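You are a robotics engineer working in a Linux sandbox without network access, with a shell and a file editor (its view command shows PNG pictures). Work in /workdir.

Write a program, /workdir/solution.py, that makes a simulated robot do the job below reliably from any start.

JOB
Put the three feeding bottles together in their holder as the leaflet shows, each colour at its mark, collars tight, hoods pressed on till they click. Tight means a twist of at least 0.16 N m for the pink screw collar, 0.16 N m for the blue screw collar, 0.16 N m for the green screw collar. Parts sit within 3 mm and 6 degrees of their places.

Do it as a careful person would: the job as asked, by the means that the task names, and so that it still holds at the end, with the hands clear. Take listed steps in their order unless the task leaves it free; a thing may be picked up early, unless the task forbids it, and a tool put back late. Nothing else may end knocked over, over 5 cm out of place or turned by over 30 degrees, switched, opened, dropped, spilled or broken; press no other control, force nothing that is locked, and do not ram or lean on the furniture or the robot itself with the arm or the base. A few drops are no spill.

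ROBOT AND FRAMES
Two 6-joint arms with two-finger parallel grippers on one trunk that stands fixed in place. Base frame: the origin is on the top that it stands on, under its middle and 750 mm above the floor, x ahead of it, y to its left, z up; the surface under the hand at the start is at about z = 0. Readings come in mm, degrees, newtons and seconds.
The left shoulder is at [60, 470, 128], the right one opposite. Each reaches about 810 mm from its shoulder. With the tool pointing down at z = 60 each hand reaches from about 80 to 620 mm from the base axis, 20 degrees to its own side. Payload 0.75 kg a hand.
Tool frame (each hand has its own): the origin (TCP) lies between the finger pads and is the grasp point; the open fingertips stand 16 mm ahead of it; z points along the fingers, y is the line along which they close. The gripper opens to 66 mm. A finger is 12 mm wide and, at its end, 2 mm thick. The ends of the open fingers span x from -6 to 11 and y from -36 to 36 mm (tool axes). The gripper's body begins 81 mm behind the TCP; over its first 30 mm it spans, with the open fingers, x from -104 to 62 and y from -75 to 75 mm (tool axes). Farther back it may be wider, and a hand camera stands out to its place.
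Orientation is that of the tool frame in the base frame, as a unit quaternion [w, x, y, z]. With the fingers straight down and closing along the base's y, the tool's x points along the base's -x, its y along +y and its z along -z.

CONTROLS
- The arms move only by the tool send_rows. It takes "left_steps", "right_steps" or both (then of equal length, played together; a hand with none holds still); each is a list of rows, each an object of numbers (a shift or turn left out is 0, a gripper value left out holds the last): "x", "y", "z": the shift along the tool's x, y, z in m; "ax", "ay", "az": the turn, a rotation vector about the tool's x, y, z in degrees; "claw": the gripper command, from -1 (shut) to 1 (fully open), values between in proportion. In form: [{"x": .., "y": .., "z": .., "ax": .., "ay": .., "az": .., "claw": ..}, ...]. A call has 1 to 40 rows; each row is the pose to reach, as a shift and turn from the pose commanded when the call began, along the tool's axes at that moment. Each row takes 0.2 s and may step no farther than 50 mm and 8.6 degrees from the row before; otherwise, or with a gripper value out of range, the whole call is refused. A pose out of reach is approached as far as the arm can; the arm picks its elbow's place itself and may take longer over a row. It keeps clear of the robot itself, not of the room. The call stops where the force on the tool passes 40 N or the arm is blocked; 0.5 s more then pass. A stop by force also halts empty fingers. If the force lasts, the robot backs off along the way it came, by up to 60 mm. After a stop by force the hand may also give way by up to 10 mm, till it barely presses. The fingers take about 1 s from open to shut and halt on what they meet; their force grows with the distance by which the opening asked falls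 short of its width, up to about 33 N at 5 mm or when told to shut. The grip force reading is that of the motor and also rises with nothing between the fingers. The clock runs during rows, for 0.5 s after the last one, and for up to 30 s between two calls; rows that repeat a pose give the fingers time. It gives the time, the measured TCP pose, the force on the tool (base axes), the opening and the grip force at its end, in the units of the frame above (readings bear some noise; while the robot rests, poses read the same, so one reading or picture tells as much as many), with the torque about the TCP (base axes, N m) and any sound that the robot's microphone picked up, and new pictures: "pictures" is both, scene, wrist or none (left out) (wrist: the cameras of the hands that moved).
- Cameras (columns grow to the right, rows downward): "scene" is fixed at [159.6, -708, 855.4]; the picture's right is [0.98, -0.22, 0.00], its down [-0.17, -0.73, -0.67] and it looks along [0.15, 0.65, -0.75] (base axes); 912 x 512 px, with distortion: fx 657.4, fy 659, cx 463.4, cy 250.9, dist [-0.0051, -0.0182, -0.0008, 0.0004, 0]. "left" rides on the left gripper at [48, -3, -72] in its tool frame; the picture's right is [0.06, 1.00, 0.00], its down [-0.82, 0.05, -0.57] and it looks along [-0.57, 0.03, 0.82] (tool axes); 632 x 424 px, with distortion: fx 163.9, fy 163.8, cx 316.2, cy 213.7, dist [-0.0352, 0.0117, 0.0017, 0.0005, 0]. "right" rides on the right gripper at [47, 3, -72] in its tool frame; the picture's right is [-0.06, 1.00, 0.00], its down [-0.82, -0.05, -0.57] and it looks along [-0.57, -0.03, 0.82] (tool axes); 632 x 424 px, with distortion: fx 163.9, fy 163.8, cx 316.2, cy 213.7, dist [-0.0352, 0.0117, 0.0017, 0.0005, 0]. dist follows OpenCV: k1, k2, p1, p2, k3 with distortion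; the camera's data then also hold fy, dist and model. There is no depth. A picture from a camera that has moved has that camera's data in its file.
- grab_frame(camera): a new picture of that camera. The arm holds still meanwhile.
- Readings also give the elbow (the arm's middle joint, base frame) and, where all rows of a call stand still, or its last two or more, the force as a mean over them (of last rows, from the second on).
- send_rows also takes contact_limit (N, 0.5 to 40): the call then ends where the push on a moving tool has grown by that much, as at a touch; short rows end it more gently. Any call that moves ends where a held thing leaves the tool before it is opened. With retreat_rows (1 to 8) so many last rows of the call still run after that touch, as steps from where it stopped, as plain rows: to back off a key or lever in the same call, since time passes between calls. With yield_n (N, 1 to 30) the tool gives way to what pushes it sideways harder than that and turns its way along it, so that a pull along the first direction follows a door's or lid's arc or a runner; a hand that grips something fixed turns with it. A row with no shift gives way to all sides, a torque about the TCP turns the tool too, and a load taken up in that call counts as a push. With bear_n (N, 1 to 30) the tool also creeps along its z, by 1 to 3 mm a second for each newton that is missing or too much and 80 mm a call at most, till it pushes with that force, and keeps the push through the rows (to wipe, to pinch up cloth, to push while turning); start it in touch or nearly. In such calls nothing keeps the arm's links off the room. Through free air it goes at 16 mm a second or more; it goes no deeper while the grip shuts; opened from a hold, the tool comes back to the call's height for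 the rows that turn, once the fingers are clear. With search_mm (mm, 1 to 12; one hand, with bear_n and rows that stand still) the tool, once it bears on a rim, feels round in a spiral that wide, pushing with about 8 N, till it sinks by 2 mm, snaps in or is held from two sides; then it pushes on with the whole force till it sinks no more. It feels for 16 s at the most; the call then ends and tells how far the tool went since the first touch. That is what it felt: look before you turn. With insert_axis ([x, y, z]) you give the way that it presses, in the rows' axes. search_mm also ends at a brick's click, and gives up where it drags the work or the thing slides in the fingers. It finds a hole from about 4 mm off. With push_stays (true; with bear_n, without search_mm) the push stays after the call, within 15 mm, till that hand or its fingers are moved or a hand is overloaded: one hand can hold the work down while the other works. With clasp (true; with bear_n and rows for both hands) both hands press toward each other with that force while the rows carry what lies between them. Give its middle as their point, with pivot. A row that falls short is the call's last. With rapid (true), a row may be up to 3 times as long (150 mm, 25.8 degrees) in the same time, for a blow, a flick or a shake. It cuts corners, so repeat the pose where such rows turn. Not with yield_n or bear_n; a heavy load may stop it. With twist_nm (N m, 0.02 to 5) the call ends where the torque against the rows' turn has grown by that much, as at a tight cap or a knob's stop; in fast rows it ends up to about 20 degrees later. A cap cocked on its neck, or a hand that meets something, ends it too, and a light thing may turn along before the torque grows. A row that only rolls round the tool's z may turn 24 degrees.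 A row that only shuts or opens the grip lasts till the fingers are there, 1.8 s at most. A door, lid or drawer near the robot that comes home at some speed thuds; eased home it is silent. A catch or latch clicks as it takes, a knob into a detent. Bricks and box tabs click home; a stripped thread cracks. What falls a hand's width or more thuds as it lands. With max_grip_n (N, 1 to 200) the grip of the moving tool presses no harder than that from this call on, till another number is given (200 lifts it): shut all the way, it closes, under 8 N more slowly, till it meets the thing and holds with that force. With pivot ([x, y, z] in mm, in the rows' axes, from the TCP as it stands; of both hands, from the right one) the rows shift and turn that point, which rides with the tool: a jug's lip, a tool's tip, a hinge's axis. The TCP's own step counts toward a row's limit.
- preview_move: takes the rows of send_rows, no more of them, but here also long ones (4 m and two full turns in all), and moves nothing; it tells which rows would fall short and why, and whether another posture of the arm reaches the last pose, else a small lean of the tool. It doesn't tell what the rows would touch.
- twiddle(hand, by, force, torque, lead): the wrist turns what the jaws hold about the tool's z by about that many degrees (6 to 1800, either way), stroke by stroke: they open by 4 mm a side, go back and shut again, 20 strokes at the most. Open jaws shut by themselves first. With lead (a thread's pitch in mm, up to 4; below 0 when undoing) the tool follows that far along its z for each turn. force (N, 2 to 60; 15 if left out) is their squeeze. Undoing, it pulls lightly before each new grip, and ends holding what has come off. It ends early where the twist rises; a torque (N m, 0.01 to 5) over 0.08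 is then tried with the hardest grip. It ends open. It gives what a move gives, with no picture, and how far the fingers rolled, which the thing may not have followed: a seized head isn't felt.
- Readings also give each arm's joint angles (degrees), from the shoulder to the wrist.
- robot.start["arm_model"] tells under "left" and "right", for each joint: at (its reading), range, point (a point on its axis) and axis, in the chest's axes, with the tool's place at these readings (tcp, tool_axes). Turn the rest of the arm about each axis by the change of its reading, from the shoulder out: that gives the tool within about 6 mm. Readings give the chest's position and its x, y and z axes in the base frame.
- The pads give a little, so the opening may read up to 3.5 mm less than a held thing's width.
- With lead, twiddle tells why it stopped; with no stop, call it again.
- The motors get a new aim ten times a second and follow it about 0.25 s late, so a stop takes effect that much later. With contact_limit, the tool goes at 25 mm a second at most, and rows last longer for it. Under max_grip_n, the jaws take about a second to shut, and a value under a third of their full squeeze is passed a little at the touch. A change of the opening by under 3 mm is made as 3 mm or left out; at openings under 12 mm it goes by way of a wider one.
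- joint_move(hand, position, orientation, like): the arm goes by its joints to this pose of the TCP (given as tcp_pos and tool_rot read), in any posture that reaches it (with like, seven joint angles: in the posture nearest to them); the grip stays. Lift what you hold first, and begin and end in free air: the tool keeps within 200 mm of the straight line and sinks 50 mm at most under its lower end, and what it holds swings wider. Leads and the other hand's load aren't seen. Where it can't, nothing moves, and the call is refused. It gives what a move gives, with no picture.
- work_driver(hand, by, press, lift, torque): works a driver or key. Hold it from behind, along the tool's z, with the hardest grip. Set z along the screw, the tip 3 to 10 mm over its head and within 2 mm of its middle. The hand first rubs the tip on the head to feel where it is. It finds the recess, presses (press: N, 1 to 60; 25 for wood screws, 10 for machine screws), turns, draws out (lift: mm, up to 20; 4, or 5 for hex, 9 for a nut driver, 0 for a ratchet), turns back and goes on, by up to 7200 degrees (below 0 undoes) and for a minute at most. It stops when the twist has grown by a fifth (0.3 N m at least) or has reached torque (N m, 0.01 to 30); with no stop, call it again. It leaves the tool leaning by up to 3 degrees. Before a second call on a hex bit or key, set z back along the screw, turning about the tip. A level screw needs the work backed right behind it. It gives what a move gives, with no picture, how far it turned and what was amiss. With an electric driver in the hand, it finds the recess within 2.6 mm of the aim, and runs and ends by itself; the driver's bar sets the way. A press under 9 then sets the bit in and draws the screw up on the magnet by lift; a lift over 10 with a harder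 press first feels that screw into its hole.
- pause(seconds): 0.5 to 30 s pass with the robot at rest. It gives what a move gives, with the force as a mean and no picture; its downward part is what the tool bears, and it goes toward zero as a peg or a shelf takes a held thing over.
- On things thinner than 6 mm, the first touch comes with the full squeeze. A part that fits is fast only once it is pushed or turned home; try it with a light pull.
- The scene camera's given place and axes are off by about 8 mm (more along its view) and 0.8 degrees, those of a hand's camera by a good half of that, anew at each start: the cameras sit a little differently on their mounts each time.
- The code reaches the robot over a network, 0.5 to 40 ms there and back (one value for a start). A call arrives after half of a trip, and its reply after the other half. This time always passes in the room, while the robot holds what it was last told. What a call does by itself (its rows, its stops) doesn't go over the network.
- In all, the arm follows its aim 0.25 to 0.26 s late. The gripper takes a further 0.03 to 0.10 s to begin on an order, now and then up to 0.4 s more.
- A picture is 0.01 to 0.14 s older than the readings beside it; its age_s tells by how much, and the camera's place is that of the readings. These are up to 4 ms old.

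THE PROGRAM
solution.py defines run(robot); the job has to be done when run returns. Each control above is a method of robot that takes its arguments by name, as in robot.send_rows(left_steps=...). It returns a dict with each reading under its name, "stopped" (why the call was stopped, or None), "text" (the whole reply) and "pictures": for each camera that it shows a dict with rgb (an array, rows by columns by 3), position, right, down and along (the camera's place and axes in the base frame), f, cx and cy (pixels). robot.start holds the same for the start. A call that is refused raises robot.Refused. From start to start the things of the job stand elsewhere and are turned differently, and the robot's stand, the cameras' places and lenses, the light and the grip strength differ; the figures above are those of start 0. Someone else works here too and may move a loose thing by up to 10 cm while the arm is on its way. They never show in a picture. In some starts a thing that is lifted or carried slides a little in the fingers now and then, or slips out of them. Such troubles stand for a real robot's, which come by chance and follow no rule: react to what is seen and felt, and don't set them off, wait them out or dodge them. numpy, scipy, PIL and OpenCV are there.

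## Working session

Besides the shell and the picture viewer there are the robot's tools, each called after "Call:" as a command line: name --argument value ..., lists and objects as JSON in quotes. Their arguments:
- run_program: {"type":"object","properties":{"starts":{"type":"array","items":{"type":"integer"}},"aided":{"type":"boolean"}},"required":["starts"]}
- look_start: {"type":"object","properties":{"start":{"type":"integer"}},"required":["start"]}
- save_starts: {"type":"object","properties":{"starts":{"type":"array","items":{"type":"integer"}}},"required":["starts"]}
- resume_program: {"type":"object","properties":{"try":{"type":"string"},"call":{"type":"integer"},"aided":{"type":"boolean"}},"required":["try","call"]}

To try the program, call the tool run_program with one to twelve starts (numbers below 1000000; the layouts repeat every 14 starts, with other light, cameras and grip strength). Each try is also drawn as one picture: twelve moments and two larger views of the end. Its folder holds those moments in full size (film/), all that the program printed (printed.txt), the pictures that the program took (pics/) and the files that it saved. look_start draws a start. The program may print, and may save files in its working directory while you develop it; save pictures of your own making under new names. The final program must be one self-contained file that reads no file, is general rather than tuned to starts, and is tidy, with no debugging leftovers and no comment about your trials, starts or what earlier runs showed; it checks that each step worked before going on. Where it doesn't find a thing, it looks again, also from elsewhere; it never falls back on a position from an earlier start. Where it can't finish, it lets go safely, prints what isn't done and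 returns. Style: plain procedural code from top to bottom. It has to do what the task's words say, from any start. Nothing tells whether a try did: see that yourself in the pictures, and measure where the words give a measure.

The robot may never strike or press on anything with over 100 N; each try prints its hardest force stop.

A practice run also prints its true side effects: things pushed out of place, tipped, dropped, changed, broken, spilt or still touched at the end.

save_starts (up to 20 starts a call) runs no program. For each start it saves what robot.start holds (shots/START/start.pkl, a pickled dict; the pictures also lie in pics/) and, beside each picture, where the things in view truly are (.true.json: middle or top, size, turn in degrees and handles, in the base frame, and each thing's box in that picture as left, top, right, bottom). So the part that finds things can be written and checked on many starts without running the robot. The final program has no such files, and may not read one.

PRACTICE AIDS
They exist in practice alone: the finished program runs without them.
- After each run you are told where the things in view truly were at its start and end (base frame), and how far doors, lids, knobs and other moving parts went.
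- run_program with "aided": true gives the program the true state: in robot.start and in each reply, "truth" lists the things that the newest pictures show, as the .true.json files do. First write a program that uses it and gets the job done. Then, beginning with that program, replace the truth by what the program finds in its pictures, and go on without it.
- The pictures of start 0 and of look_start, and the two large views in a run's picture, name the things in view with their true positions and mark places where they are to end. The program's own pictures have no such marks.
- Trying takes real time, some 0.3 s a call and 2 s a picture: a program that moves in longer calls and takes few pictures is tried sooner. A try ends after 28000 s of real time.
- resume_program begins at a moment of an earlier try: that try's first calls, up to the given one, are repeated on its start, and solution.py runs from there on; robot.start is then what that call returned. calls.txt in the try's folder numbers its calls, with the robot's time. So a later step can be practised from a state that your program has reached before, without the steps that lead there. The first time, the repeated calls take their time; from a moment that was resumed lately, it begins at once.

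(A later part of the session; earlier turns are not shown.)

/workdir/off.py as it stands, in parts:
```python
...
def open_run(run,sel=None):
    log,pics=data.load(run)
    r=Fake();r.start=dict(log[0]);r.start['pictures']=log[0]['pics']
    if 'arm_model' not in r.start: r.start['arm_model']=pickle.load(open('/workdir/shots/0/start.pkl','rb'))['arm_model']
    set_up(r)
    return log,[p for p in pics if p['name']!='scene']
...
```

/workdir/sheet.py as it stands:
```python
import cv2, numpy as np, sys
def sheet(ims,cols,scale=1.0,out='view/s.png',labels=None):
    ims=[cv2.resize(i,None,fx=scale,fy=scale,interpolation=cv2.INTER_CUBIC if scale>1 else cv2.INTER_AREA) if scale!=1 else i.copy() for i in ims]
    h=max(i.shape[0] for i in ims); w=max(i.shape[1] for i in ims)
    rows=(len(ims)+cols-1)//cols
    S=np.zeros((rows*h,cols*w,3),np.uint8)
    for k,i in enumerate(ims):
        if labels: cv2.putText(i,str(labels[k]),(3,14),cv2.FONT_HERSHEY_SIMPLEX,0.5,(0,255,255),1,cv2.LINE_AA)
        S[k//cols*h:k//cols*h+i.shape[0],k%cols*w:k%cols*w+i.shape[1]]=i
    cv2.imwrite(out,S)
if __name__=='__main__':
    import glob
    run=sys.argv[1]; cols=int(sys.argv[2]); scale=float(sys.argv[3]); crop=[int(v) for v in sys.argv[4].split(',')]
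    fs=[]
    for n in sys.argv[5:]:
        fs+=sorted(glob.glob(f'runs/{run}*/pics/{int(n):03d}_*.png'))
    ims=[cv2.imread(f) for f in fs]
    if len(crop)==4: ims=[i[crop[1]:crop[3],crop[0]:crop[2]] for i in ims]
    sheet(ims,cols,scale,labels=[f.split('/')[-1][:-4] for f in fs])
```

```bash
cd /workdir; cat src/c_find.py; cat src/d_survey.py
```

```text
# ---------------------------------------------------------------- finding things

MAT = 8.0
RESTING_TILTS = {'bottle': (0, 90, 180), 'tube': (0, 75, 180), 'teat': (0, 20, 110), 'collar': (0, 90, 180), 'hood': (0, 90, 180)}
SORTS = [(kind, colour) for kind in ('bottle', 'collar', 'hood') for colour in COLOURS] + [('tube', None), ('teat', None)]


def tilt_of(thing):
    return angle_between(thing['rot'][:, 2], UP)


def on_table(spot):
    """Whether a spot lies in the part of the table that the hands can work on."""
    return 70 < spot[0] < 530 and abs(spot[1]) < 680


def lowest_of(part):
    radii, heights = np.array(PROFILES[part['kind']], float).T
    rise = part['rot'][2, 2]
    return part['place'][2] + (heights * rise - radii * np.sqrt(max(1 - rise * rise, 0))).min()


def blobs(view, tint):
    """Patches of one colour: the ray through each one's middle, its box and its pixels."""
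    found, matches = [], (matching(view['image'], tint) > 0.6) & (view['mask'] == 0)
    value = cv2.max(cv2.max(view['image'][..., 0], view['image'][..., 1]), view['image'][..., 2])
    for brightness in (0.15, 0.62):
        patches = cv2.morphologyEx((matches & (value > brightness)).astype(np.uint8), cv2.MORPH_OPEN, np.ones((2, 2)))
        count, labels, boxes, middles = cv2.connectedComponentsWithStats(patches)
        for k in range(1, count):
            if boxes[k, 4] > 40 and not any(length(middles[k] - blob['middle']) < 2 for blob in found):
                found.append({'middle': middles[k], 'ray': rays_through(view, middles[k])[0], 'box': boxes[k, :4], 'labels': labels, 'label': k})
    return found


def explained(view, blob, tint, known):
    """Whether a patch belongs to one of the known things."""
    spots, shade = [], tint.split()[-1]
    for thing in known:
        if thing['kind'] == 'holder' and shade in POCKETS:
            spots += [thing['place'] + thing['rot'] @ (POCKETS[shade] + [0, side, MARK_HEIGHT]) for side in (0, BAR_OFFSET)]
        elif thing['kind'] in RESTING_TILTS and tint_of(thing).endswith(shade):
            spots += [thing['place'] + thing['rot'][:, 2] * HEIGHTS[thing['kind']] * share for share in (0.2, 0.5, 0.8)]
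    return any(length(np.cross(spot - view['camera'][0], blob['ray'])) < 22 for spot in spots)


def pixel_grid(view, low, high):
    """A grid over a box of the picture, without the pixels that the hand hides."""
    grid = np.stack(np.meshgrid(*np.linspace(low, high, 26).T), -1).reshape(-1, 2)
    return grid[sample(view['mask'], grid) == 0]


def covers(part, view, rays):
    return crosses(PROFILES[part['kind']], ((view['camera'][0] - part['place']) @ part['rot'])[None], rays @ part['rot'], 0.0, 1e4)


def filling(part, views, others=()):
    """How well the part's colour fills its silhouette, and no more than that (0 to 1)."""
    shared, either = 0.0, 1.0
    for view in views:
        eye = view['camera'][0]
        outline = project(view, part['place'] + round_outline(part, (eye - part['place']) @ part['rot'])[0] @ part['rot'].T)
        grid = pixel_grid(view, outline.min(0), outline.max(0))
        if len(grid):
            rays = rays_through(view, grid)
            free = ~hidden(eye + rays * length(middle_of(part) - eye), eye, others)
            colours = sample(view['image'], grid)
            match = matching(colours, tint_of(part)) * ramp(colours.max(1), 0.3, 0.45)
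            covered = covers(part, view, rays)
            shared, either = shared + (match * covered)[free].sum(), either + np.maximum(match, covered)[free].sum()
    return shared / either


def guess_poses(view, blob, sorts, upright=False):
    """The resting parts whose silhouettes cover a patch best."""
    eye, corner, size = view['camera'][0], blob['box'][:2], blob['box'][2:]
    grid = pixel_grid(view, corner - 0.3 * size.max(), corner + size + 0.3 * size.max())
    ground = at_height(view, blob['ray'], 30)
    if not on_table(ground) or length(ground - eye) > 480:
        return []
    rays, inside = rays_through(view, grid), blob['labels'][tuple(np.round(grid).astype(int).T[::-1])] == blob['label']
    if inside.sum() < 20 or not 18 < np.ptp(rays[inside], axis=0).max() * length(ground - eye) < 190:
        return []
    guesses = []
    for kind, colour in sorts:
        for tilt in RESTING_TILTS[kind][:1 if upright else None]:
            trials = []
            for heading in range(0, 360, 24 if tilt % 180 else 360):
                part = {'kind': kind, 'colour': colour, 'place': np.zeros(3), 'rot': turn([0, 0, heading]) @ turn([0, tilt, 0])}
                level = middle_of(part)[2] - lowest_of(part) + MAT - 2
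                part['place'] = at_height(view, blob['ray'], level) - middle_of(part)
                for _ in range(3):
                    covered = covers(part, view, rays)
                    overlap = (covered & inside).sum() / (covered | inside).sum()
                    if overlap < 0.25:
                        break
                    part['place'] = part['place'] + at_height(view, rays[inside].mean(0), level) - at_height(view, rays[covered].mean(0), level)
                trials.append(dict(part, overlap=overlap))
            guesses += sorted(trials, key=lambda part: -part['overlap'])[:2]
    best = max(part['overlap'] for part in guesses)
    return [part for part in guesses if part['overlap'] > max(0.5, best - 0.1 - 0.15 * (tilt_of(part) < 1))]


def best_views(thing, views, count=6):
    """The nearest views that show a thing's middle."""
    def shows(view):
        pixel = project(view, middle_of(thing)[None])
        return (middle_of(thing) - view['camera'][0]) @ view['camera'][1][:, 2] > 0 and sample(view['mask'], pixel)[0] == 0
    return sorted(filter(shows, views), key=lambda view: length(view['camera'][0] - middle_of(thing)))[:count]


def find_parts(views, sorts, known, upright=False):
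    """All loose parts of these sorts that the views show, besides the known things; the surest first."""
    found = []
    for view in views:
        for tint in sorted({tint_of({'kind': kind, 'colour': colour}) for kind, colour in sorts}):
            alike = [(kind, colour) for kind, colour in sorts if tint_of({'kind': kind, 'colour': colour}) == tint]
            for blob in blobs(view, tint):
                if explained(view, blob, tint, known + [part for part in found if part['score'] > 0.72]):
                    continue
                for guess in guess_poses(view, blob, alike, upright):
                    prior = doubt(12, 8, 2) if upright else doubt(12, 4, 10)
                    part = fit(guess, [view], prior, 8, known)
                    showing = best_views(part, views)
                    if part['support'] > 0.4 and len(showing) > 1:
                        part = fit(part, showing, prior, 8, known, guess)
                    if part['support'] > 0.4 and part['seen'] > 0.5:
                        found.append(dict(part, score=(part['support'] + filling(part, showing, known)) / 2))
    distinct = []
    for part in sorted(found, key=lambda part: -part['score'] - 0.05 * (tilt_of(part) < 8)):
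        if all(length((middle_of(part) - middle_of(other))[:2]) > 24 for other in distinct):
            distinct.append(part)
    return distinct


def find_holder(view, known=()):
    """The holder, from pairs of its colour marks; None if the view doesn't show it."""
    marks = [(POCKETS[colour], at_height(view, blob['ray'], MARK_HEIGHT)) for colour in COLOURS for blob in blobs(view, colour)]
    best = None
    for pocket, spot in marks:
        for next_pocket, next_spot in marks:
            gap, run = next_pocket[0] - pocket[0], next_spot - spot
            for side in (0, BAR_OFFSET) if gap > 0 and abs(length(run) / gap - 1) < 0.18 else ():
                rot = turn([0, 0, np.degrees(np.arctan2(run[1], run[0]))])
                place = (spot + next_spot) / 2 - rot @ ((pocket + next_pocket) / 2 + [0, side, MARK_HEIGHT])
                holder = fit({'kind': 'holder', 'colour': None, 'place': place, 'rot': rot}, [view], doubt(15, 12, 4, 8), 8, known)
                if holder['seen'] > 0.4 and holder['support'] > (best['support'] if best else 0.45):
                    best = holder
    return best


# ---------------------------------------------------------------- calibration

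def sight(view, landmarks, reach):
    """Measure each landmark that the view shows, and keep its pose as the camera saw it."""
    view['sightings'] = {}
    for k, thing in enumerate(landmarks):
        if best_views(thing, [view]) and length(view['camera'][0] - thing['place']) < 460:
            found = fit(thing, [view], doubt(12, 8, 2, 4), reach, [other for other in landmarks if other is not thing])
            if found['support'] > 0.5 and found['seen'] > 0.4:
                floor = np.diag([0.3, 0.3, 0.3, 0.08, 0.08, 0.08]) ** 2
                information = found['information'] @ np.linalg.inv(np.eye(6) + floor @ found['information'])
                view['sightings'][k] = compose(invert(view['camera']), (found['place'], found['rot'])), information


def sight_fingers(hand, views):
    """Measure the fingers, as the hand's camera sees them against the views' brightest backgrounds."""
    own, mount = [view for view in views if view['hand'] == hand], arms[hand]['mount']
    grey = np.sort([view['image'][..., 1] for view in own], axis=0)[len(own) * 3 // 4]
    still = dict(own[0], image=cv2.merge([grey] * 3), mask=0 * own[0]['mask'], camera=mount)
    found = fit({'kind': 'fingers', 'colour': None, 'place': np.zeros(3), 'rot': np.eye(3)}, [still], doubt(4, 4, 0.5, 1), 8)
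    if found['support'] > 0.6:
        arms[hand]['fingers'] = compose(invert(mount), (found['place'], found['rot'])), found['information']


def calibrate(views, landmarks):
    """Adjust the joints' zeros, the cameras' mounts and the landmarks until all sightings agree."""
    spreads = np.tile([1.0] * 3 + [2.5] * 3 + [3.0] * 3 + [0.4] * 3, 2)
    size = 24 + 6 * len(landmarks)
    for tolerance in (3000, 300, 30, 10, 6, 6):
        errors = np.concatenate([np.r_[arms[hand]['offsets'], arms[hand]['mount_error']] for hand in HANDS])
        matrix, gradient = np.diag(np.r_[spreads ** -2.0, np.full(size - 24, 1e-4)]), np.zeros(size)
        gradient[:24] = -errors / spreads ** 2
        terms = []
        for k, thing in enumerate(landmarks):
            jacobian, level = np.zeros((6, size)), 0.0 if thing['kind'] == 'holder' else MAT
            jacobian[:, 24 + 6 * k:30 + 6 * k] = np.eye(6)
            miss = np.r_[0, 0, thing['place'][2] - level, turn_vector(swing(UP, thing['rot'][:, 2]))]
            terms.append((jacobian, miss, doubt(1e4, 0.2, 0.05, 1e4) if thing['kind'] == 'holder' else doubt(1e4, 0.7, 0.3, 1)))
        for first, arm in zip((6, 18), (arms[hand] for hand in HANDS)):
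            if arm['fingers']:
                jacobian, (place, rot) = np.zeros((6, size)), compose(arm['mount'], arm['fingers'][0])
                jacobian[:, first:first + 6] = np.eye(6)
                jacobian[:3, first + 3:first + 6] = np.radians(np.cross(np.eye(3), place - arm['mount'][0])).T
                terms.append((jacobian, np.r_[place, turn_vector(rot)], arm['fingers'][1]))
        for view in views:
            first = 12 * HANDS.index(view['hand'])
            points, axes = chain(view['hand'], view['joints'] + arms[view['hand']]['offsets'])[2:]
            tool_axes = view['tool'][1].T
            for k, (relative, information) in view['sightings'].items():
                place, rot = compose(view['camera'], relative)
                seen = dict(landmarks[k], place=place, rot=rot)
                jacobian = np.zeros((6, size))
                jacobian[:, first:first + 12] = np.r_[
                    np.c_[np.radians(np.cross(axes, middle_of(seen) - points)), axes], np.c_[tool_axes, np.zeros((3, 3))],
                    np.c_[np.radians(np.cross(tool_axes, middle_of(seen) - view['camera'][0])), tool_axes]].T
                jacobian[:, 24 + 6 * k:30 + 6 * k] = -np.eye(6)
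                terms.append((jacobian, difference(landmarks[k], seen), information))
        for jacobian, miss, information in terms:
            weighted = jacobian.T @ information / (1 + miss @ information @ miss / tolerance)
            matrix += weighted @ jacobian
            gradient -= weighted @ miss
        step = np.linalg.solve(matrix, gradient)
        for hand, error in zip(HANDS, (errors + step[:24]).reshape(2, 12)):
            place, rot = arms[hand]['read_mount']
            arms[hand].update(offsets=error[:6], mount_error=error[6:], mount=(place + error[6:9], turn(error[9:]) @ rot))
        landmarks[:] = [shifted(thing, change) for thing, change in zip(landmarks, step[24:].reshape(-1, 6))]
        for view in views:
            aim_view(view)


def add_landmarks(view, views, landmarks):
    """Take a survey view into the calibration."""
    views.append(view)
    sight(view, landmarks, 16)
    calibrate(views, landmarks)
    if not any(thing['kind'] == 'holder' for thing in landmarks):
        landmarks += filter(None, [find_holder(view)])
    landmarks += [part for part in find_parts([view], SORTS, landmarks, upright=True) if part['score'] > 0.65
                  and all(tint_of(part) != tint_of(other) or length(part['place'] - other['place']) > 40 for other in landmarks)]
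    sight(view, landmarks, 8)
    calibrate(views, landmarks)


def refine_calibration(views, landmarks):
    for _ in range(2):
        for hand in {view['hand'] for view in views}:
            sight_fingers(hand, views)
        for view in views:
            sight(view, landmarks, 8)
        calibrate(views, landmarks)


# ---------------------------------------------------------------- the survey

# Where a hand looks first, on its own side: the spot's y, then heading, lean and height of each look.
STATIONS = [(130, [(0, 0, 225), (-70, 0, 215), (-140, 0, 235), (-50, 22, 205), (20, -15, 205), (80, 0, 225), (130, 18, 215)]),
            (310, [(90, 0, 230), (-20, 0, 230)]),
            (470, [(-70, 0, 235), (10, 0, 235), (100, 0, 235), (160, 0, 235)])]


def side_of(hand):
    return np.sign(arms[hand]['shoulder'][1])


def looking_at(hand, spot, heading, lean, height):
    """The tool pose at that height from which the camera has a spot in full view."""
    rot = turn([0, 0, heading]) @ turn([0, -lean, 0]) @ DOWN
    way, eye = rot @ [-0.3, 0, 1], rot @ arms[hand]['mount'][0]
    return spot - way * (spot[2] - height - eye[2]) / way[2] - eye, rot


def park(hand):
    swing_to(hand, np.array([270.0, 270 * side_of(hand), 240]), downward(-30 * side_of(hand)))


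def survey_station(hand, station, views, landmarks):
    y, looks = station
    for heading, lean, height in looks:
        pose = looking_at(hand, np.array([280, y * side_of(hand), 10.0]), heading * side_of(hand), lean, height)
        if joints_for(hand, *pose) is not None:
            swing_to(hand, *pose, opening=FULL_OPENING)
            add_landmarks(look(hand), views, landmarks)
```

```bash
cd /workdir; cat off.py rec.py data.py truthtab.py; python3 truthtab.py 0 1 2 3 4 5 6 7 8 9 10 11 12 13
```

```text
"""Offline helpers: load the program's functions and a recorded run."""
import glob, pickle, sys, time
for _f in sorted(glob.glob('/workdir/src/*.py')): exec(compile(open(_f).read(),_f,'exec'))
import data
from sheet import sheet
np.set_printoptions(precision=2,suppress=True,linewidth=200)
class Fake: pass
def open_run(run,sel=None):
    log,pics=data.load(run)
    r=Fake();r.start=dict(log[0]);r.start['pictures']=log[0]['pics']
    if 'arm_model' not in r.start: r.start['arm_model']=pickle.load(open('/workdir/shots/0/start.pkl','rb'))['arm_model']
    set_up(r)
    return log,[p for p in pics if p['name']!='scene']
def view_of(p):
    reading.update(p['state']);v=make_view(p['name'],p,p['state'][p['name']+'_grip_width']);v['rgb']=p['rgb'];v['no']=p['no'];v['truth']=p['truth'];return v
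def from_truth(t):
    n=t['name'].split();kind={'tube':'tube'}.get(n[-1],n[-1]);col=n[0] if n[0] in COLOURS else None
    if kind=='holder': return dict(kind=kind,colour=None,place=np.array(t['centre'])*[1,1,0],rot=turn([0,0,t['yaw']]))
    if kind not in PROFILES: return None
    return dict(kind=kind,colour=col,place=np.array(t['centre'])-HEIGHTS[kind]/2*UP,rot=np.eye(3),tilt=t['tilt'])
def overlay(v,things,s=3,box=None,others=(),pad=25,edges=True):
    im=cv2.resize(v['rgb'][:,:,::-1],None,fx=s,fy=s,interpolation=cv2.INTER_CUBIC);allp=[]
    for t in things:
        e=find_edges(v,t,2.5,[o for o in others if o is not t])
        if not e: continue
        allp.append(e['pixels'])
        for u,i,sc,o in zip(e['pixels'],e['inner'],e['scores'],e['offsets']):
            good=(sc*np.exp(-.5*(o/.8)**2)).sum()>.15
            cv2.circle(im,(int(((u[0]+.5)*s-.5)*16),int(((u[1]+.5)*s-.5)*16)),18,((255,255,0) if good else (255,0,255)) if i else ((0,255,0) if good else (0,0,255)),-1,cv2.LINE_AA,4)
    if box=='auto' and allp:
        c=np.vstack(allp);m=(c.min(0)+c.max(0))/2;h=max(np.ptp(c,axis=0).max()/2+8,pad);box=np.r_[np.maximum(m-h,0),m+h]
        return cv2.resize(im[int(box[1]*s):int(box[3]*s),int(box[0]*s):int(box[2]*s)],(300,300),interpolation=cv2.INTER_AREA)
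    if box is not None and not isinstance(box,str): im=im[int(box[1]*s):int(box[3]*s),int(box[0]*s):int(box[2]*s)]
    return im
def shot_view(i,hand):
    s=pickle.load(open(f'/workdir/shots/{i}/start.pkl','rb'));r=Fake();r.start=s;set_up(r)
    v=make_view(hand,s['pictures'][hand],s[hand+'_grip_width']);v['rgb']=s['pictures'][hand]['rgb'];v['no']=i;return v
def calibrated(run,n=20):
    """views of a run with the survey calibration (cached)"""
    import os
    log,pics=open_run(run);V=[view_of(p) for p in pics];f=f'/workdir/cache/{run}.pkl'
    if os.path.exists(f):
        a,lm=pickle.load(open(f,'rb'))
        for h in HANDS: arms[h].update(a[h])
    else:
        views=[];lm=[]
        for v in (V[2:n] if run!='004' else [v for v in V if v['tool'][0][2]>140 and v['no']<125 and v['opening']>65]): add_landmarks(v,views,lm)
        refine_calibration(views,lm);pickle.dump((arms,lm),open(f,'wb'))
    for v,p in zip(V,pics): aim_view(v);v['state']=p['state']
    return V,lm
def rectify(v,origin,ex,ey,box,s=4,grid=10,gain=1):
    xs=np.arange(box[0],box[2],1/s);ys=np.arange(box[3],box[1],-1/s)
    P=origin+xs[None,:,None]*ex+ys[:,None,None]*ey
    uv=project(v,P).astype(np.float32);im=cv2.remap(v['rgb'][:,:,::-1].copy(),uv,None,cv2.INTER_CUBIC)
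    if gain!=1: im=(255*(im/255.)**(1/gain)).astype(np.uint8)
    o=im.copy()
    for x in range(int(np.ceil(box[0]/grid))*grid,int(box[2]),grid):
        cv2.line(o,(int((x-box[0])*s),0),(int((x-box[0])*s),len(ys)),(0,255,255) if x else (0,0,255),1);cv2.putText(im,str(x),(int((x-box[0])*s)+1,10),0,.35,(0,255,255));cv2.putText(o,str(x),(int((x-box[0])*s)+1,10),0,.35,(0,255,255))
    for y in range(int(np.ceil(box[1]/grid))*grid,int(box[3]),grid):
        cv2.line(o,(0,int((box[3]-y)*s)),(len(xs),int((box[3]-y)*s)),(0,255,255) if y else (0,0,255),1);cv2.putText(im,str(y),(1,int((box[3]-y)*s)-1),0,.35,(0,255,255));cv2.putText(o,str(y),(1,int((box[3]-y)*s)-1),0,.35,(0,255,255))
    return cv2.addWeighted(im,.7,o,.3,0)
def brief(t): return '%s %s %s t%.1f s%.2f %.2f'%(t['kind'],t['colour'],t['place'],tilt_of(t),t.get('support',0),t.get('score',0))
"""Development only: records all robot calls."""
import pickle, time, sys, traceback
class Rec:
    def __init__(s,robot):
        s.r=robot;s.start=robot.start;s.Refused=robot.Refused;s.log=[];s.truth=robot.start.get('truth');s.note(robot.start,'start',{})
    def note(s,r,kind,kw):
        d={k:v for k,v in r.items() if k not in('pictures',)}
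        d['pics']={c:{k:v for k,v in p.items() if k!='rgb'} for c,p in (r.get('pictures') or {}).items()}
        d['kind']=kind;d['n']=len(s.log);d['args']=kw;s.log.append(d)
        if r.get('truth'): s.truth=r['truth']
    def __getattr__(s,name):
        f=getattr(s.r,name)
        def call(**kw):
            r=f(**kw);s.note(r,name,kw);return r
        return call
    def save(s): pickle.dump(s.log,open('log.pkl','wb'))
import pickle, glob, json, cv2, numpy as np, re
def load(run):
    d=glob.glob(f'/workdir/runs/{run}*')[0]
    log=pickle.load(open(d+'/log.pkl','rb'))
    files={c:sorted(glob.glob(d+f'/pics/*_{c}.png'),key=lambda f:int(f.split('/')[-1].split('_')[0])) for c in('left','right','scene')}
    idx={c:0 for c in files}; out=[]; state=None
    for e in log:
        if 'left_tcp_pos' in e: state=e
        for c,p in e['pics'].items():
            f=files[c][idx[c]]; idx[c]+=1
            p=dict(p); p['file']=f; p['name']=c; p['state']=state; p['truth']=e.get('truth'); p['no']=int(f.split('/')[-1].split('_')[0])
            p['rgb']=cv2.imread(f)[:,:,::-1].copy()
            out.append(p)
    return log,out
import json, sys, pickle
import numpy as np
def things(i):
    out={}
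    for c in ['scene','left','right']:
        for t in json.load(open(f'shots/{i}/pics/000_{c}.true.json'))['things']:
            out[(t['name'],tuple(t['centre']))]=t
    return sorted(out.values(),key=lambda t:(t['name'].split()[-1],t['name']))
if __name__=='__main__':
  for i in map(int,sys.argv[1:]):
    s=pickle.load(open(f'shots/{i}/start.pkl','rb'))
    print('---',i,'L',s['left_tcp_pos'],'R',s['right_tcp_pos'],'cam',s['pictures']['scene']['position'],'sh',s['arm_model']['left']['point'][1],s['arm_model']['right']['point'][1],s['chest position'])
    line=''
    last=None
    for t in things(i):
        k=t['name'].split()[-1]
        if k!=last and line: print(line); line=''
        if k!=last: line=k+': '
        last=k
        line+='%s %s y%d t%d | '%(t['name'][0] if k in('bottle','collar','hood') else '',[int(v) for v in t['centre']],t['yaw'],t['tilt'])
    print(line)
--- 0 L [346.5, 60.1, 214.2] R [308.1, -173.1, 278.4] cam [ 159.6 -708.   855.4] sh [60.0, 470.0, 0.0] [60.0, -470.0, 0.0] [-0.0, -0.0, 128.0]
bottle: b [355, 331, 64] y-89 t0 | g [353, 481, 64] y-89 t0 | p [354, 406, 64] y-89 t0 | 
collar: b [300, -74, 21] y-91 t0 | g [315, -151, 21] y-2 t0 | p [296, -224, 21] y-91 t0 | 
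holder:  [240, 117, 17] y71 t0 | 
hood: b [386, -227, 29] y-91 t0 | g [390, -77, 29] y-91 t0 | p [388, -152, 29] y-91 t0 | 
teat:  [188, -80, 28] y-19 t0 |  [215, -147, 28] y-91 t0 |  [232, -211, 28] y-179 t0 | 
tube:  [296, 353, 45] y175 t0 |  [217, 499, 45] y-38 t0 |  [226, 303, 45] y56 t0 | 
--- 1 L [320.3, 147.6, 235.1] R [322.0, -143.6, 214.4] cam [-406.6 -542.  1195.2] sh [60.0, 470.0, 0.0] [60.0, -470.0, 0.0] [-0.1, 0.1, 128.0]
bottle: b [370, 370, 64] y-90 t0 | g [403, 540, 64] y-102 t0 | p [370, 445, 64] y-90 t0 | 
collar: b [298, -29, 21] y-87 t0 | g [302, -103, 21] y-87 t0 | p [307, -178, 21] y-87 t0 | 
holder:  [238, 179, 17] y-81 t0 | 
hood: b [397, -173, 29] y-87 t0 | g [388, -23, 29] y-87 t0 | p [392, -98, 29] y-87 t0 | 
teat:  [193, -53, 28] y-78 t0 |  [220, -108, 28] y-87 t0 |  [222, -165, 28] y173 t0 | 
tube:  [249, 461, 45] y99 t0 |  [193, 401, 45] y-91 t0 |  [285, 354, 45] y-21 t0 | 
--- 2 L [316.6, 155.9, 253.6] R [331.4, -121.0, 214.7] cam [ -50.7 -402.5 1006.4] sh [60.0, 470.0, 0.0] [60.0, -470.0, 0.0] [0.1, 0.1, 128.1]
bottle: b [361, 377, 64] y-91 t0 | g [364, 526, 64] y-91 t0 | p [362, 451, 64] y-91 t0 | 
collar: b [315, -20, 21] y-90 t0 | g [315, -95, 21] y-90 t0 | p [315, -170, 21] y-90 t0 | 
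holder:  [256, 164, 17] y-85 t0 | 
hood: b [405, -170, 29] y-90 t0 | g [405, -20, 29] y-90 t0 | p [405, -95, 29] y-90 t0 | 
teat:  [231, -7, 28] y-20 t0 |  [208, -85, 28] y44 t0 |  [206, -220, 25] y-67 t18 | 
tube:  [265, 412, 45] y-173 t0 |  [189, 410, 45] y168 t0 |  [239, 309, 19] y100 t66 | 
--- 3 L [311.8, 166.3, 288.3] R [317.5, -153.6, 214.8] cam [ -83.5 -504.6  916.7] sh [60.0, 470.0, 0.0] [60.0, -470.0, 0.0] [0.1, 0.0, 128.1]
bottle: b [370, 370, 64] y-90 t0 | g [370, 520, 64] y-90 t0 | p [370, 445, 64] y-90 t0 | 
collar: b [315, -20, 21] y-90 t0 | g [315, -95, 21] y-90 t0 | p [303, -185, 21] y100 t0 | 
holder:  [242, 186, 17] y-81 t0 | 
hood: b [405, -170, 29] y-90 t0 | g [405, -20, 29] y-90 t0 | p [405, -95, 29] y-90 t0 | 
teat:  [232, -20, 28] y-90 t0 |  [226, -78, 28] y-79 t0 |  [214, -203, 28] y161 t0 | 
tube:  [309, 429, 45] y81 t0 |  [307, 494, 45] y106 t0 |  [211, 493, 20] y89 t73 | 
--- 4 L [304.4, 179.3, 241.4] R [340.2, -93.0, 213.7] cam [-167.6 -510.8  859.2] sh [60.0, 470.0, 0.0] [60.0, -470.0, 0.0] [-0.0, -0.0, 127.8]
bottle: b [370, 370, 64] y-90 t0 | g [400, 547, 64] y11 t0 | p [370, 445, 64] y-90 t0 | 
collar: b [315, -20, 21] y-90 t0 | g [315, -95, 21] y-90 t0 | p [315, -170, 21] y-90 t0 | 
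holder:  [227, 168, 17] y-91 t0 | 
hood: b [405, -170, 29] y-90 t0 | g [405, -20, 29] y-90 t0 | p [405, -95, 29] y-90 t0 | 
teat:  [253, -34, 28] y-25 t0 |  [182, -36, 26] y72 t24 |  [240, -120, 28] y-173 t0 | 
tube:  [208, 533, 45] y31 t0 |  [205, 405, 45] y-135 t0 |  [279, 529, 45] y124 t0 | 
--- 5 L [371.0, 190.5, 215.6] R [331.5, -120.3, 215.3] cam [-770.6 1064.5 1217.7] sh [60.0, 470.0, 0.0] [60.0, -470.0, 0.0] [0.1, 0.2, 127.9]
bottle: b [370, 370, 64] y-90 t0 | g [370, 520, 64] y-90 t0 | p [370, 445, 64] y-90 t0 | 
collar: b [302, -11, 21] y4 t0 | g [326, -89, 21] y179 t0 | p [315, -170, 21] y-90 t0 | 
holder:  [215, 156, 17] y-39 t0 | 
hood: b [405, -170, 29] y-90 t0 | g [405, -20, 29] y-90 t0 | p [405, -95, 29] y-90 t0 | 
teat:  [216, -23, 28] y151 t0 |  [232, -95, 28] y-90 t0 |  [224, -205, 28] y-53 t0 | 
tube:  [203, 511, 45] y-100 t0 |  [250, 445, 45] y-90 t0 |  [234, 374, 45] y30 t0 | 
--- 6 L [329.9, 124.1, 214.2] R [394.9, -470.5, 208.8] cam [-184.8 -393.   955. ] sh [60.0, 470.0, 0.0] [60.0, -470.0, 0.0] [0.0, -0.1, 127.8]
bottle: b [370, 370, 64] y-90 t0 | g [372, 535, 64] y128 t0 | p [370, 445, 64] y-90 t0 | 
collar: b [309, -41, 21] y-98 t0 | g [299, -116, 21] y-98 t0 | p [289, -190, 21] y-98 t0 | 
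holder:  [268, 167, 17] y-91 t0 | 
hood: b [378, -202, 29] y-98 t0 | g [398, -53, 29] y-98 t0 | p [388, -128, 29] y-98 t0 | 
teat:  [242, -13, 28] y48 t0 |  [217, -105, 28] y-98 t0 |  [188, -162, 28] y-109 t0 | 
tube:  [213, 444, 45] y-15 t0 |  [279, 459, 45] y-75 t0 |  [181, 539, 37] y-58 t0 | 
--- 7 L [326.0, 134.0, 215.4] R [313.6, -162.2, 258.9] cam [ -456.8 -1263.1  1068.8] sh [60.0, 470.0, 0.0] [60.0, -470.0, 0.0] [0.0, 0.2, 127.9]
bottle: b [370, 370, 64] y-90 t0 | g [405, 516, 64] y-94 t0 | p [370, 445, 64] y-90 t0 | 
collar: b [283, -28, 21] y80 t0 | g [302, -127, 21] y-88 t0 | p [285, -192, 21] y92 t0 | 
holder:  [212, 190, 17] y124 t0 | 
hood: b [394, -199, 29] y-88 t0 | g [390, -49, 29] y-88 t0 | p [392, -124, 29] y-88 t0 | 
teat:  [208, -30, 28] y-58 t0 |  [202, -105, 28] y-141 t0 |  [180, -195, 28] y-152 t0 | 
tube:  [282, 540, 45] y119 t0 |  [203, 453, 18] y64 t70 |  [228, 359, 45] y173 t0 | 
--- 8 L [316.5, 155.2, 240.7] R [327.2, -130.0, 214.3] cam [-102.8 -377.5  997.6] sh [60.0, 470.0, 0.0] [60.0, -470.0, 0.0] [0.1, -0.2, 128.0]
bottle: b [358, 367, 64] y-91 t0 | g [376, 535, 64] y-117 t0 | p [359, 442, 64] y-91 t0 | 
collar: b [315, -20, 21] y-90 t0 | g [336, -111, 21] y-176 t0 | p [302, -187, 21] y97 t0 | 
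holder:  [259, 171, 17] y-88 t0 | 
hood: b [405, -170, 29] y-90 t0 | g [405, -20, 29] y-90 t0 | p [405, -95, 29] y-90 t0 | 
teat:  [246, 2, 28] y-17 t0 |  [177, -29, 24] y138 t17 |  [218, -147, 28] y-32 t0 | 
tube:  [262, 515, 45] y-139 t0 |  [239, 444, 45] y-91 t0 |  [291, 347, 45] y135 t0 | 
--- 9 L [330.8, 121.7, 214.6] R [320.4, -148.5, 270.0] cam [ -530.  -1239.1  1043. ] sh [60.0, 470.0, 0.0] [60.0, -470.0, 0.0] [-0.2, -0.0, 127.9]
bottle: b [370, 370, 64] y-90 t0 | g [372, 550, 64] y-106 t0 | p [370, 445, 64] y-90 t0 | 
collar: b [315, -20, 21] y-90 t0 | g [315, -95, 21] y-90 t0 | p [335, -199, 21] y-34 t0 | 
holder:  [261, 166, 17] y-86 t0 | 
hood: b [405, -170, 29] y-90 t0 | g [405, -20, 29] y-90 t0 | p [405, -95, 29] y-90 t0 | 
teat:  [176, -36, 24] y-25 t17 |  [251, -106, 28] y-169 t0 |  [232, -170, 28] y-90 t0 | 
tube:  [288, 491, 45] y-125 t0 |  [181, 372, 37] y151 t0 |  [305, 418, 45] y11 t0 | 
--- 10 L [325.0, 137.3, 261.2] R [329.8, -125.3, 241.4] cam [-235.7 -381.7  949.3] sh [60.0, 470.0, 0.0] [60.0, -470.0, 0.0] [0.0, 0.1, 128.0]
bottle: b [361, 387, 64] y-84 t0 | g [346, 536, 64] y-84 t0 | p [354, 461, 64] y-84 t0 | 
collar: b [335, -2, 21] y62 t0 | g [315, -95, 21] y-90 t0 | p [303, -200, 21] y-53 t0 | 
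holder:  [273, 172, 17] y90 t0 | 
hood: b [405, -170, 29] y-90 t0 | g [405, -20, 29] y-90 t0 | p [405, -95, 29] y-90 t0 | 
teat:  [237, -38, 28] y101 t0 |  [237, -128, 28] y-165 t0 |  [179, -213, 24] y109 t15 | 
tube:  [253, 558, 45] y55 t0 |  [195, 448, 45] y-30 t0 |  [268, 409, 45] y64 t0 | 
--- 11 L [324.2, 138.9, 214.4] R [315.9, -157.6, 273.0] cam [-274.8 -966.8  823. ] sh [60.0, 470.0, 0.0] [60.0, -470.0, 0.0] [-0.1, -0.1, 128.0]
bottle: b [370, 370, 64] y-90 t0 | g [370, 520, 64] y-90 t0 | p [338, 448, 64] y-77 t0 | 
collar: b [298, -44, 21] y-94 t0 | g [293, -119, 21] y-94 t0 | p [306, -191, 21] y82 t0 | 
holder:  [239, 192, 17] y-90 t0 | 
hood: b [378, -200, 29] y-94 t0 | g [388, -50, 29] y-94 t0 | p [383, -125, 29] y-94 t0 | 
teat:  [232, -17, 28] y14 t0 |  [187, -106, 28] y-85 t0 |  [224, -169, 28] y167 t0 | 
tube:  [207, 464, 19] y166 t72 |  [248, 488, 45] y-151 t0 |  [156, 350, 13] y59 t76 | 
--- 12 L [328.1, 129.3, 214.4] R [335.6, -105.9, 214.3] cam [ 173.4 -663.   841.7] sh [60.0, 470.0, 0.0] [60.0, -470.0, 0.0] [0.0, -0.1, 128.1]
bottle: b [351, 376, 64] y-92 t0 | g [368, 555, 64] y-24 t0 | p [354, 451, 64] y-92 t0 | 
collar: b [315, -20, 21] y-90 t0 | g [315, -95, 21] y-90 t0 | p [315, -170, 21] y-90 t0 | 
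holder:  [270, 175, 17] y-90 t0 | 
hood: b [405, -170, 29] y-90 t0 | g [405, -20, 29] y-90 t0 | p [405, -95, 29] y-90 t0 | 
teat:  [209, 10, 28] y119 t0 |  [240, -67, 28] y39 t0 |  [254, -202, 28] y-13 t0 | 
tube:  [242, 549, 45] y24 t0 |  [252, 473, 45] y5 t0 |  [191, 356, 45] y107 t0 | 
--- 13 L [337.8, 100.7, 214.7] R [395.8, -470.8, 208.2] cam [  74.5 -547.1  944.8] sh [60.0, 470.0, 0.0] [60.0, -470.0, 0.0] [0.2, 0.0, 128.1]
bottle: b [370, 370, 64] y-90 t0 | g [331, 549, 64] y-66 t0 | p [370, 445, 64] y-90 t0 | 
collar: b [315, -20, 21] y-90 t0 | g [315, -95, 21] y-90 t0 | p [298, -182, 21] y0 t0 | 
holder:  [276, 178, 17] y-90 t0 | 
hood: b [405, -170, 29] y-90 t0 | g [405, -20, 29] y-90 t0 | p [405, -95, 29] y-90 t0 | 
teat:  [232, -20, 28] y-90 t0 |  [240, -111, 28] y106 t0 |  [215, -218, 25] y81 t20 | 
tube:  [289, 343, 45] y17 t0 |  [227, 342, 45] y102 t0 |  [192, 435, 45] y103 t0 | 
```

View /workdir/start0/pics/000_scene.png

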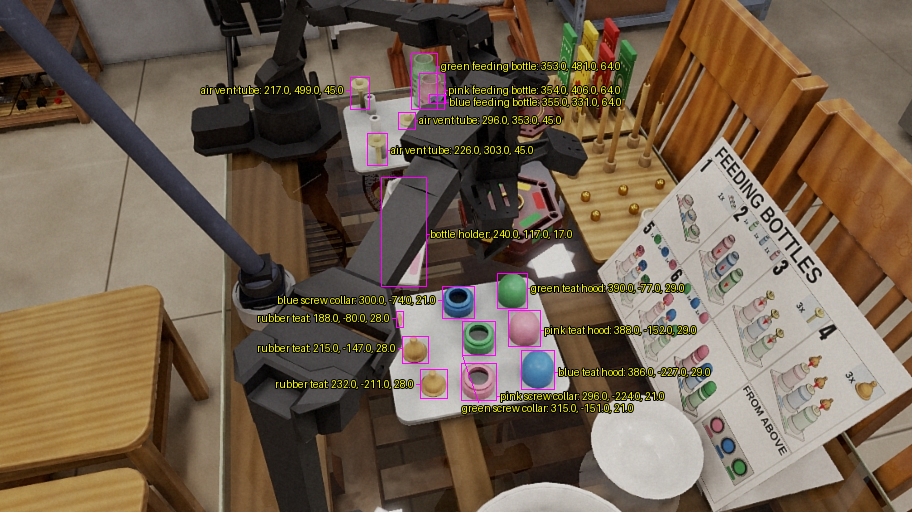

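```bash
cd /workdir; ls runs/012_start11 runs/012_start11/pics | head -70; cat t3.py sheet.py; cat runs/012_start11/printed.txt; sed -n 1,80p fitprof.py
```

```text
runs/012_start11:
calls.txt
film
film.png
log.pkl
pics
printed.txt
solution.py

runs/012_start11/pics:
000_left.json
000_left.png
000_right.json
000_right.png
000_scene.json
000_scene.png
003_left.json
003_left.png
006_left.json
006_left.png
008_left.json
008_left.png
011_left.json
011_left.png
013_left.json
013_left.png
016_left.json
016_left.png
018_left.json
018_left.png
021_left.json
021_left.png
023_left.json
023_left.png
026_left.json
026_left.png
028_left.json
028_left.png
031_left.json
031_left.png
036_right.json
036_right.png
039_right.json
039_right.png
041_right.json
041_right.png
044_right.json
044_right.png
046_right.json
046_right.png
049_right.json
049_right.png
053_right.json
053_right.png
057_right.json
057_right.png
062_right.json
062_right.png
067_right.json
067_right.png
071_right.json
071_right.png
076_right.json
076_right.png
083_right.json
083_right.png
086_right.json
086_right.png
090_right.json
090_right.png
exec(open('/workdir/off.py').read())
log,pics=open_run(sys.argv[1])
a,b=int(sys.argv[2]),int(sys.argv[3])
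sheet([p['rgb'][:340,:,::-1] for p in pics[a:b]],3,1.0,labels=range(a,b))
import cv2, numpy as np, sys
def sheet(ims,cols,scale=1.0,out='view/s.png',labels=None):
    ims=[cv2.resize(i,None,fx=scale,fy=scale,interpolation=cv2.INTER_CUBIC if scale>1 else cv2.INTER_AREA) if scale!=1 else i.copy() for i in ims]
    h=max(i.shape[0] for i in ims); w=max(i.shape[1] for i in ims)
    rows=(len(ims)+cols-1)//cols
    S=np.zeros((rows*h,cols*w,3),np.uint8)
    for k,i in enumerate(ims):
        if labels: cv2.putText(i,str(labels[k]),(3,14),cv2.FONT_HERSHEY_SIMPLEX,0.5,(0,255,255),1,cv2.LINE_AA)
        S[k//cols*h:k//cols*h+i.shape[0],k%cols*w:k%cols*w+i.shape[1]]=i
    cv2.imwrite(out,S)
if __name__=='__main__':
    import glob
    run=sys.argv[1]; cols=int(sys.argv[2]); scale=float(sys.argv[3]); crop=[int(v) for v in sys.argv[4].split(',')]
    fs=[]
    for n in sys.argv[5:]:
        fs+=sorted(glob.glob(f'runs/{run}*/pics/{int(n):03d}_*.png'))
    ims=[cv2.imread(f) for f in fs]
    if len(crop)==4: ims=[i[crop[1]:crop[3],crop[0]:crop[2]] for i in ims]
    sheet(ims,cols,scale,labels=[f.split('/')[-1][:-4] for f in fs])
[39 74s] left [ 1.06  1.03 -0.94 -2.87 -1.01  1.98] [-1.31 -0.4  -0.57 -0.54  0.12 -0.31]
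[39 74s] right [ 0.02  0.05 -0.36  0.85 -0.76  4.42] [-5.75  3.13  1.37 -0.69  0.28  0.66]
[39 74s] holder None [243.25 192.69  -0.23] t0.0 s0.88
[39 74s] hood green [390.21 -47.85   8.06] t1.2 s0.85
[39 74s] hood blue [ 380.1  -196.42    8.24] t0.9 s0.85
[39 74s] collar green [ 296.07 -116.28    9.64] t0.6 s0.82
[39 74s] hood blue [301.42 -42.17  29.2 ] t179.6 s0.84
[39 74s] hood pink [ 384.5  -122.22    8.44] t1.0 s0.80
[39 74s] teat None [ 227.64 -164.81    6.99] t0.6 s0.80
[39 74s] teat None [ 191.01 -102.91    7.57] t0.6 s0.76
[39 74s] tube None [252.36 489.49   8.88] t1.7 s0.76
[39 74s] tube None [192.98 366.61   5.05] t75.4 s0.78
[39 74s] collar pink [ 308.16 -187.25    8.96] t0.0 s0.72
[39 74s] teat None [235.89 -14.79   8.54] t0.6 s0.69
[39 74s] tube None [178.11 472.64   8.9 ] t71.8 s0.69
[39 74s] bottle blue [374.8  371.18   8.48] t1.1 s0.63
[39 74s] bottle pink [343.39 449.78   7.52] t0.6 s0.58
[39 74s] real 151.2131507396698
[103 188s] no reach
[115 210s] real 270.818035364151
exec(open('/workdir/off.py').read())
import os
src=open('/workdir/src/b_vision.py').read()
f=src[src.index('def find_edges'):src.index('def weigh_edges')].replace("return {'pixels'","return {'points':points,'pull':pull,'pixels'");exec(f)
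if os.path.exists('cache/prof.pkl'): PROFILES.update(pickle.load(open('cache/prof.pkl','rb')))
sets=[];HS=[]
for run in('012_start2','012_start11','012_start4','004'):
    V,lm=calibrated(run);S=V[2:20] if run!='004' else [v for v in V if v['tool'][0][2]>140 and v['no']<125 and v['opening']>65]
    holder=[t for t in lm if t['kind']=='holder'];f=f'cache/{run}_parts.pkl'
    parts=pickle.load(open(f,'rb')) if os.path.exists(f) else [p for p in find_parts(S,SORTS,holder) if p['score']>.6]
    parts=[fit(p,best_views(p,S),doubt(3,3,5),4,holder+[o for o in parts if o is not p]) for p in parts]
    lm=holder+[p for p in parts if tilt_of(p)<6];[arms[h].update(fingers=None) for h in HANDS];refine_calibration(S,lm)
    for v in V: aim_view(v)
    pickle.dump((arms,lm),open(f'cache/{run}.pkl','wb'));pickle.dump(parts,open(f,'wb'))
    print(run,len(parts),' '.join('%s %.1f'%(t['kind'][:3],t['place'][2]) for t in lm))
    for h in HANDS: print('  ',arms[h]['offsets'],arms[h]['mount_error'],compose(arms[h]['mount'],arms[h]['fingers'][0])[0])
    HS.append((lm[0],[v for v in S if 0 in v['sightings']]))
    for p in parts:
        vs=[v for v in best_views(p,V[2:],10) if length(v['camera'][0]-middle_of(p))<330 and length((v['tool'][0]-middle_of(p)))>45]
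        up=tilt_of(p)<6
        if up: p=dict(p,rot=np.eye(3),place=np.r_[p['place'][:2],8. if p['place'][2]>4 else 0.])
        if vs: sets.append([p,vs,holder+[o for o in parts if length(o['place']-p['place'])>15],up])
V,lm=calibrated('004');A={h:dict(arms[h]) for h in HANDS}
log,pics=open_run('007');arms.update(A);W={p['no']:view_of(p) for p in pics if p['name']=='left'}
for nos,name,z in[((6,9),'blue feed',8),((35,39),'blue feed',11),((48,51),'tube',8),((78,81),'tube',63),((91,98),'rubber',8),((123,127),'rubber',125),((136,142),'blue scr',8)]:
    v=W[nos[0]];ts=[from_truth(t) for t in v['truth'] if name in t['name']];ts.sort(key=lambda t:length((t['place']-v['tool'][0])[:2]));t=ts[0];t['place'][2]=z
    if z>8: t['sunk']={11:36,63:123,125:124}[z]
    t=fit(t,[W[n] for n in nos],doubt(3,.01,.01),8)
    sets.append([t,[W[n] for n in nos],[],True])
for kind in RESTING_TILTS:
    prof0=np.array(PROFILES[kind],float);prof=prof0.copy();n=len(prof)
    for it in range(4):
        H=np.zeros((2*n,2*n));g=np.zeros(2*n);sup=[]
        for s in sets:
            p,vs,others,up=s
            if p['kind']!=kind: continue
            rows=[]
            for v in vs:
                e=find_edges(v,p,2.5,others)
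                if not e: continue
                w=e['scores']*np.exp(-.5*(e['offsets']/(1.2 if it<2 else .8))**2);w/=w.sum(1,keepdims=True)+.12;wt=w.sum(1);miss=(w*e['offsets']).sum(1)/np.maximum(wt,1e-9)
                loc=(e['points']-p['place'])@p['rot'];rz=np.c_[np.hypot(loc[:,0],loc[:,1]),loc[:,2]]
                d=np.diff(prof,axis=0);sh=np.clip(((rz[:,None]-prof[:-1])*d).sum(2)/(d*d).sum(1),0,1)
                k=np.linalg.norm(prof[:-1]+sh[...,None]*d-rz[:,None],axis=2).argmin(1);sh=sh[np.arange(len(k)),k]
                pl=e['pull']@p['rot'];pr=(pl[:,:2]*loc[:,:2]).sum(1)/rz[:,0];J=np.zeros((len(k),n,2));i=np.arange(len(k))
                J[i,k]+=(1-sh)[:,None]*np.c_[pr,pl[:,2]];J[i,k+1]+=sh[:,None]*np.c_[pr,pl[:,2]]
                if kind=='collar': J[:,0]+=J[:,-1];J[:,-1]=0
                rows.append((J.reshape(len(k),-1),e['jacobian'],~e['inner'],miss,wt*min(1,40/len(k))/.4**2));sup.append(wt[~e['inner']].mean() if (~e['inner']).any() else 0)
            if not rows: continue
            m=len(rows);N=2*n+6+7*m;HH=np.zeros((N,N));gg=np.zeros(N)
            for j,(J,Jp,o,miss,wt) in enumerate(rows):
                F=np.zeros((len(J),N));F[:,:2*n]=J;F[:,2*n:2*n+6]=Jp;F[:,2*n+6+7*j:2*n+12+7*j]=Jp;F[:,2*n+12+7*j]=o
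                HH+=F.T@(F*wt[:,None]);gg+=F.T@(wt*miss)
            pri=np.r_[np.zeros(2*n),np.diag(doubt(5,.5,.2) if up else doubt(5,5,5)),np.tile(1/np.array([.3,.3,.3,.1,.1,.1,.15])**2,m)];HH+=np.diag(pri)
            B=np.linalg.solve(HH[2*n:,2*n:],np.c_[HH[2*n:,:2*n],gg[2*n:]])
            H+=HH[:2*n,:2*n]-HH[:2*n,2*n:]@B[:,:-1];g+=gg[:2*n]-HH[:2*n,2*n:]@B[:,-1]
            st=B[:6,-1].copy()
            if up: st[2:]=0
            s[0]=shifted(p,st)
        sig=np.ones((n,2))*1.0;sig[prof0[:,0]==0,0]=1e-3;sig[prof0[:,1]==0,1]=1e-3;sig[prof0[:,1]==prof0[:,1].max(),1]=.15
        Pm=np.diag(1/sig.ravel()**2)
        for k in range(n-1):
            for a in(0,1):
                if abs(prof0[k,a]-prof0[k+1,a])<1e-3: r=np.zeros(2*n);r[2*k+a]=1;r[2*k+2+a]=-1;Pm+=np.outer(r,r)*1e8
        prof+=np.linalg.solve(H+Pm,g+Pm@(prof0-prof).ravel()).reshape(n,2)
        if kind=='collar': prof[-1]=prof[0]
        prof=prof.round(2);prof[prof0==0]=0
        PROFILES[kind]=[tuple(map(float,q)) for q in prof]
    print(kind,round(np.mean(sup),3),len(sup),[tuple(round(x,1) for x in q) for q in PROFILES[kind]])
pickle.dump(PROFILES,open('cache/prof.pkl','wb'))
names='pitch py px_half py_half pz ri ro top disc discz bary barx_half bary_half barz'.split();n=len(names);H=np.zeros((n,n));g=np.zeros(n)
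for p,vs in HS:
    p=dict(p,place=p['place']*[1,1,0]);rows=[];Hr=np.zeros((n+3,n+3));gr=np.zeros(n+3)
    for v in vs:
        q=fit(p,[v],doubt(3,3,1),4);e=find_edges(v,q,2.5)
        if not e: continue
        w=e['scores']*np.exp(-.5*(e['offsets']/.8)**2);w/=w.sum(1,keepdims=True)+.12;wt=w.sum(1);miss=(w*e['offsets']).sum(1)/np.maximum(wt,1e-9)+e['jacobian']@difference(p,q)
        loc=(e['points']-q['place'])@q['rot'];pl=e['pull']@q['rot'];J=np.zeros((len(loc),n))
        for i,(l,u) in enumerate(zip(loc,pl)):
            k=np.clip(round(l[0]/82),-1,1);c=POCKETS[COLOURS[int(k)+1]];d=l-c;r=np.hypot(d[0],d[1])
```

```bash
cd /workdir; python3 - <<'E'
exec(open('/workdir/off.py').read())
log,pics=open_run('012_start11')
print(len(pics))
idx=[10,11,12,13]+list(range(len(pics)-8,len(pics)))
sheet([pics[i]['rgb'][:340,:,::-1] for i in idx],3,1.0,labels=idx)
E
```

```text
39
```

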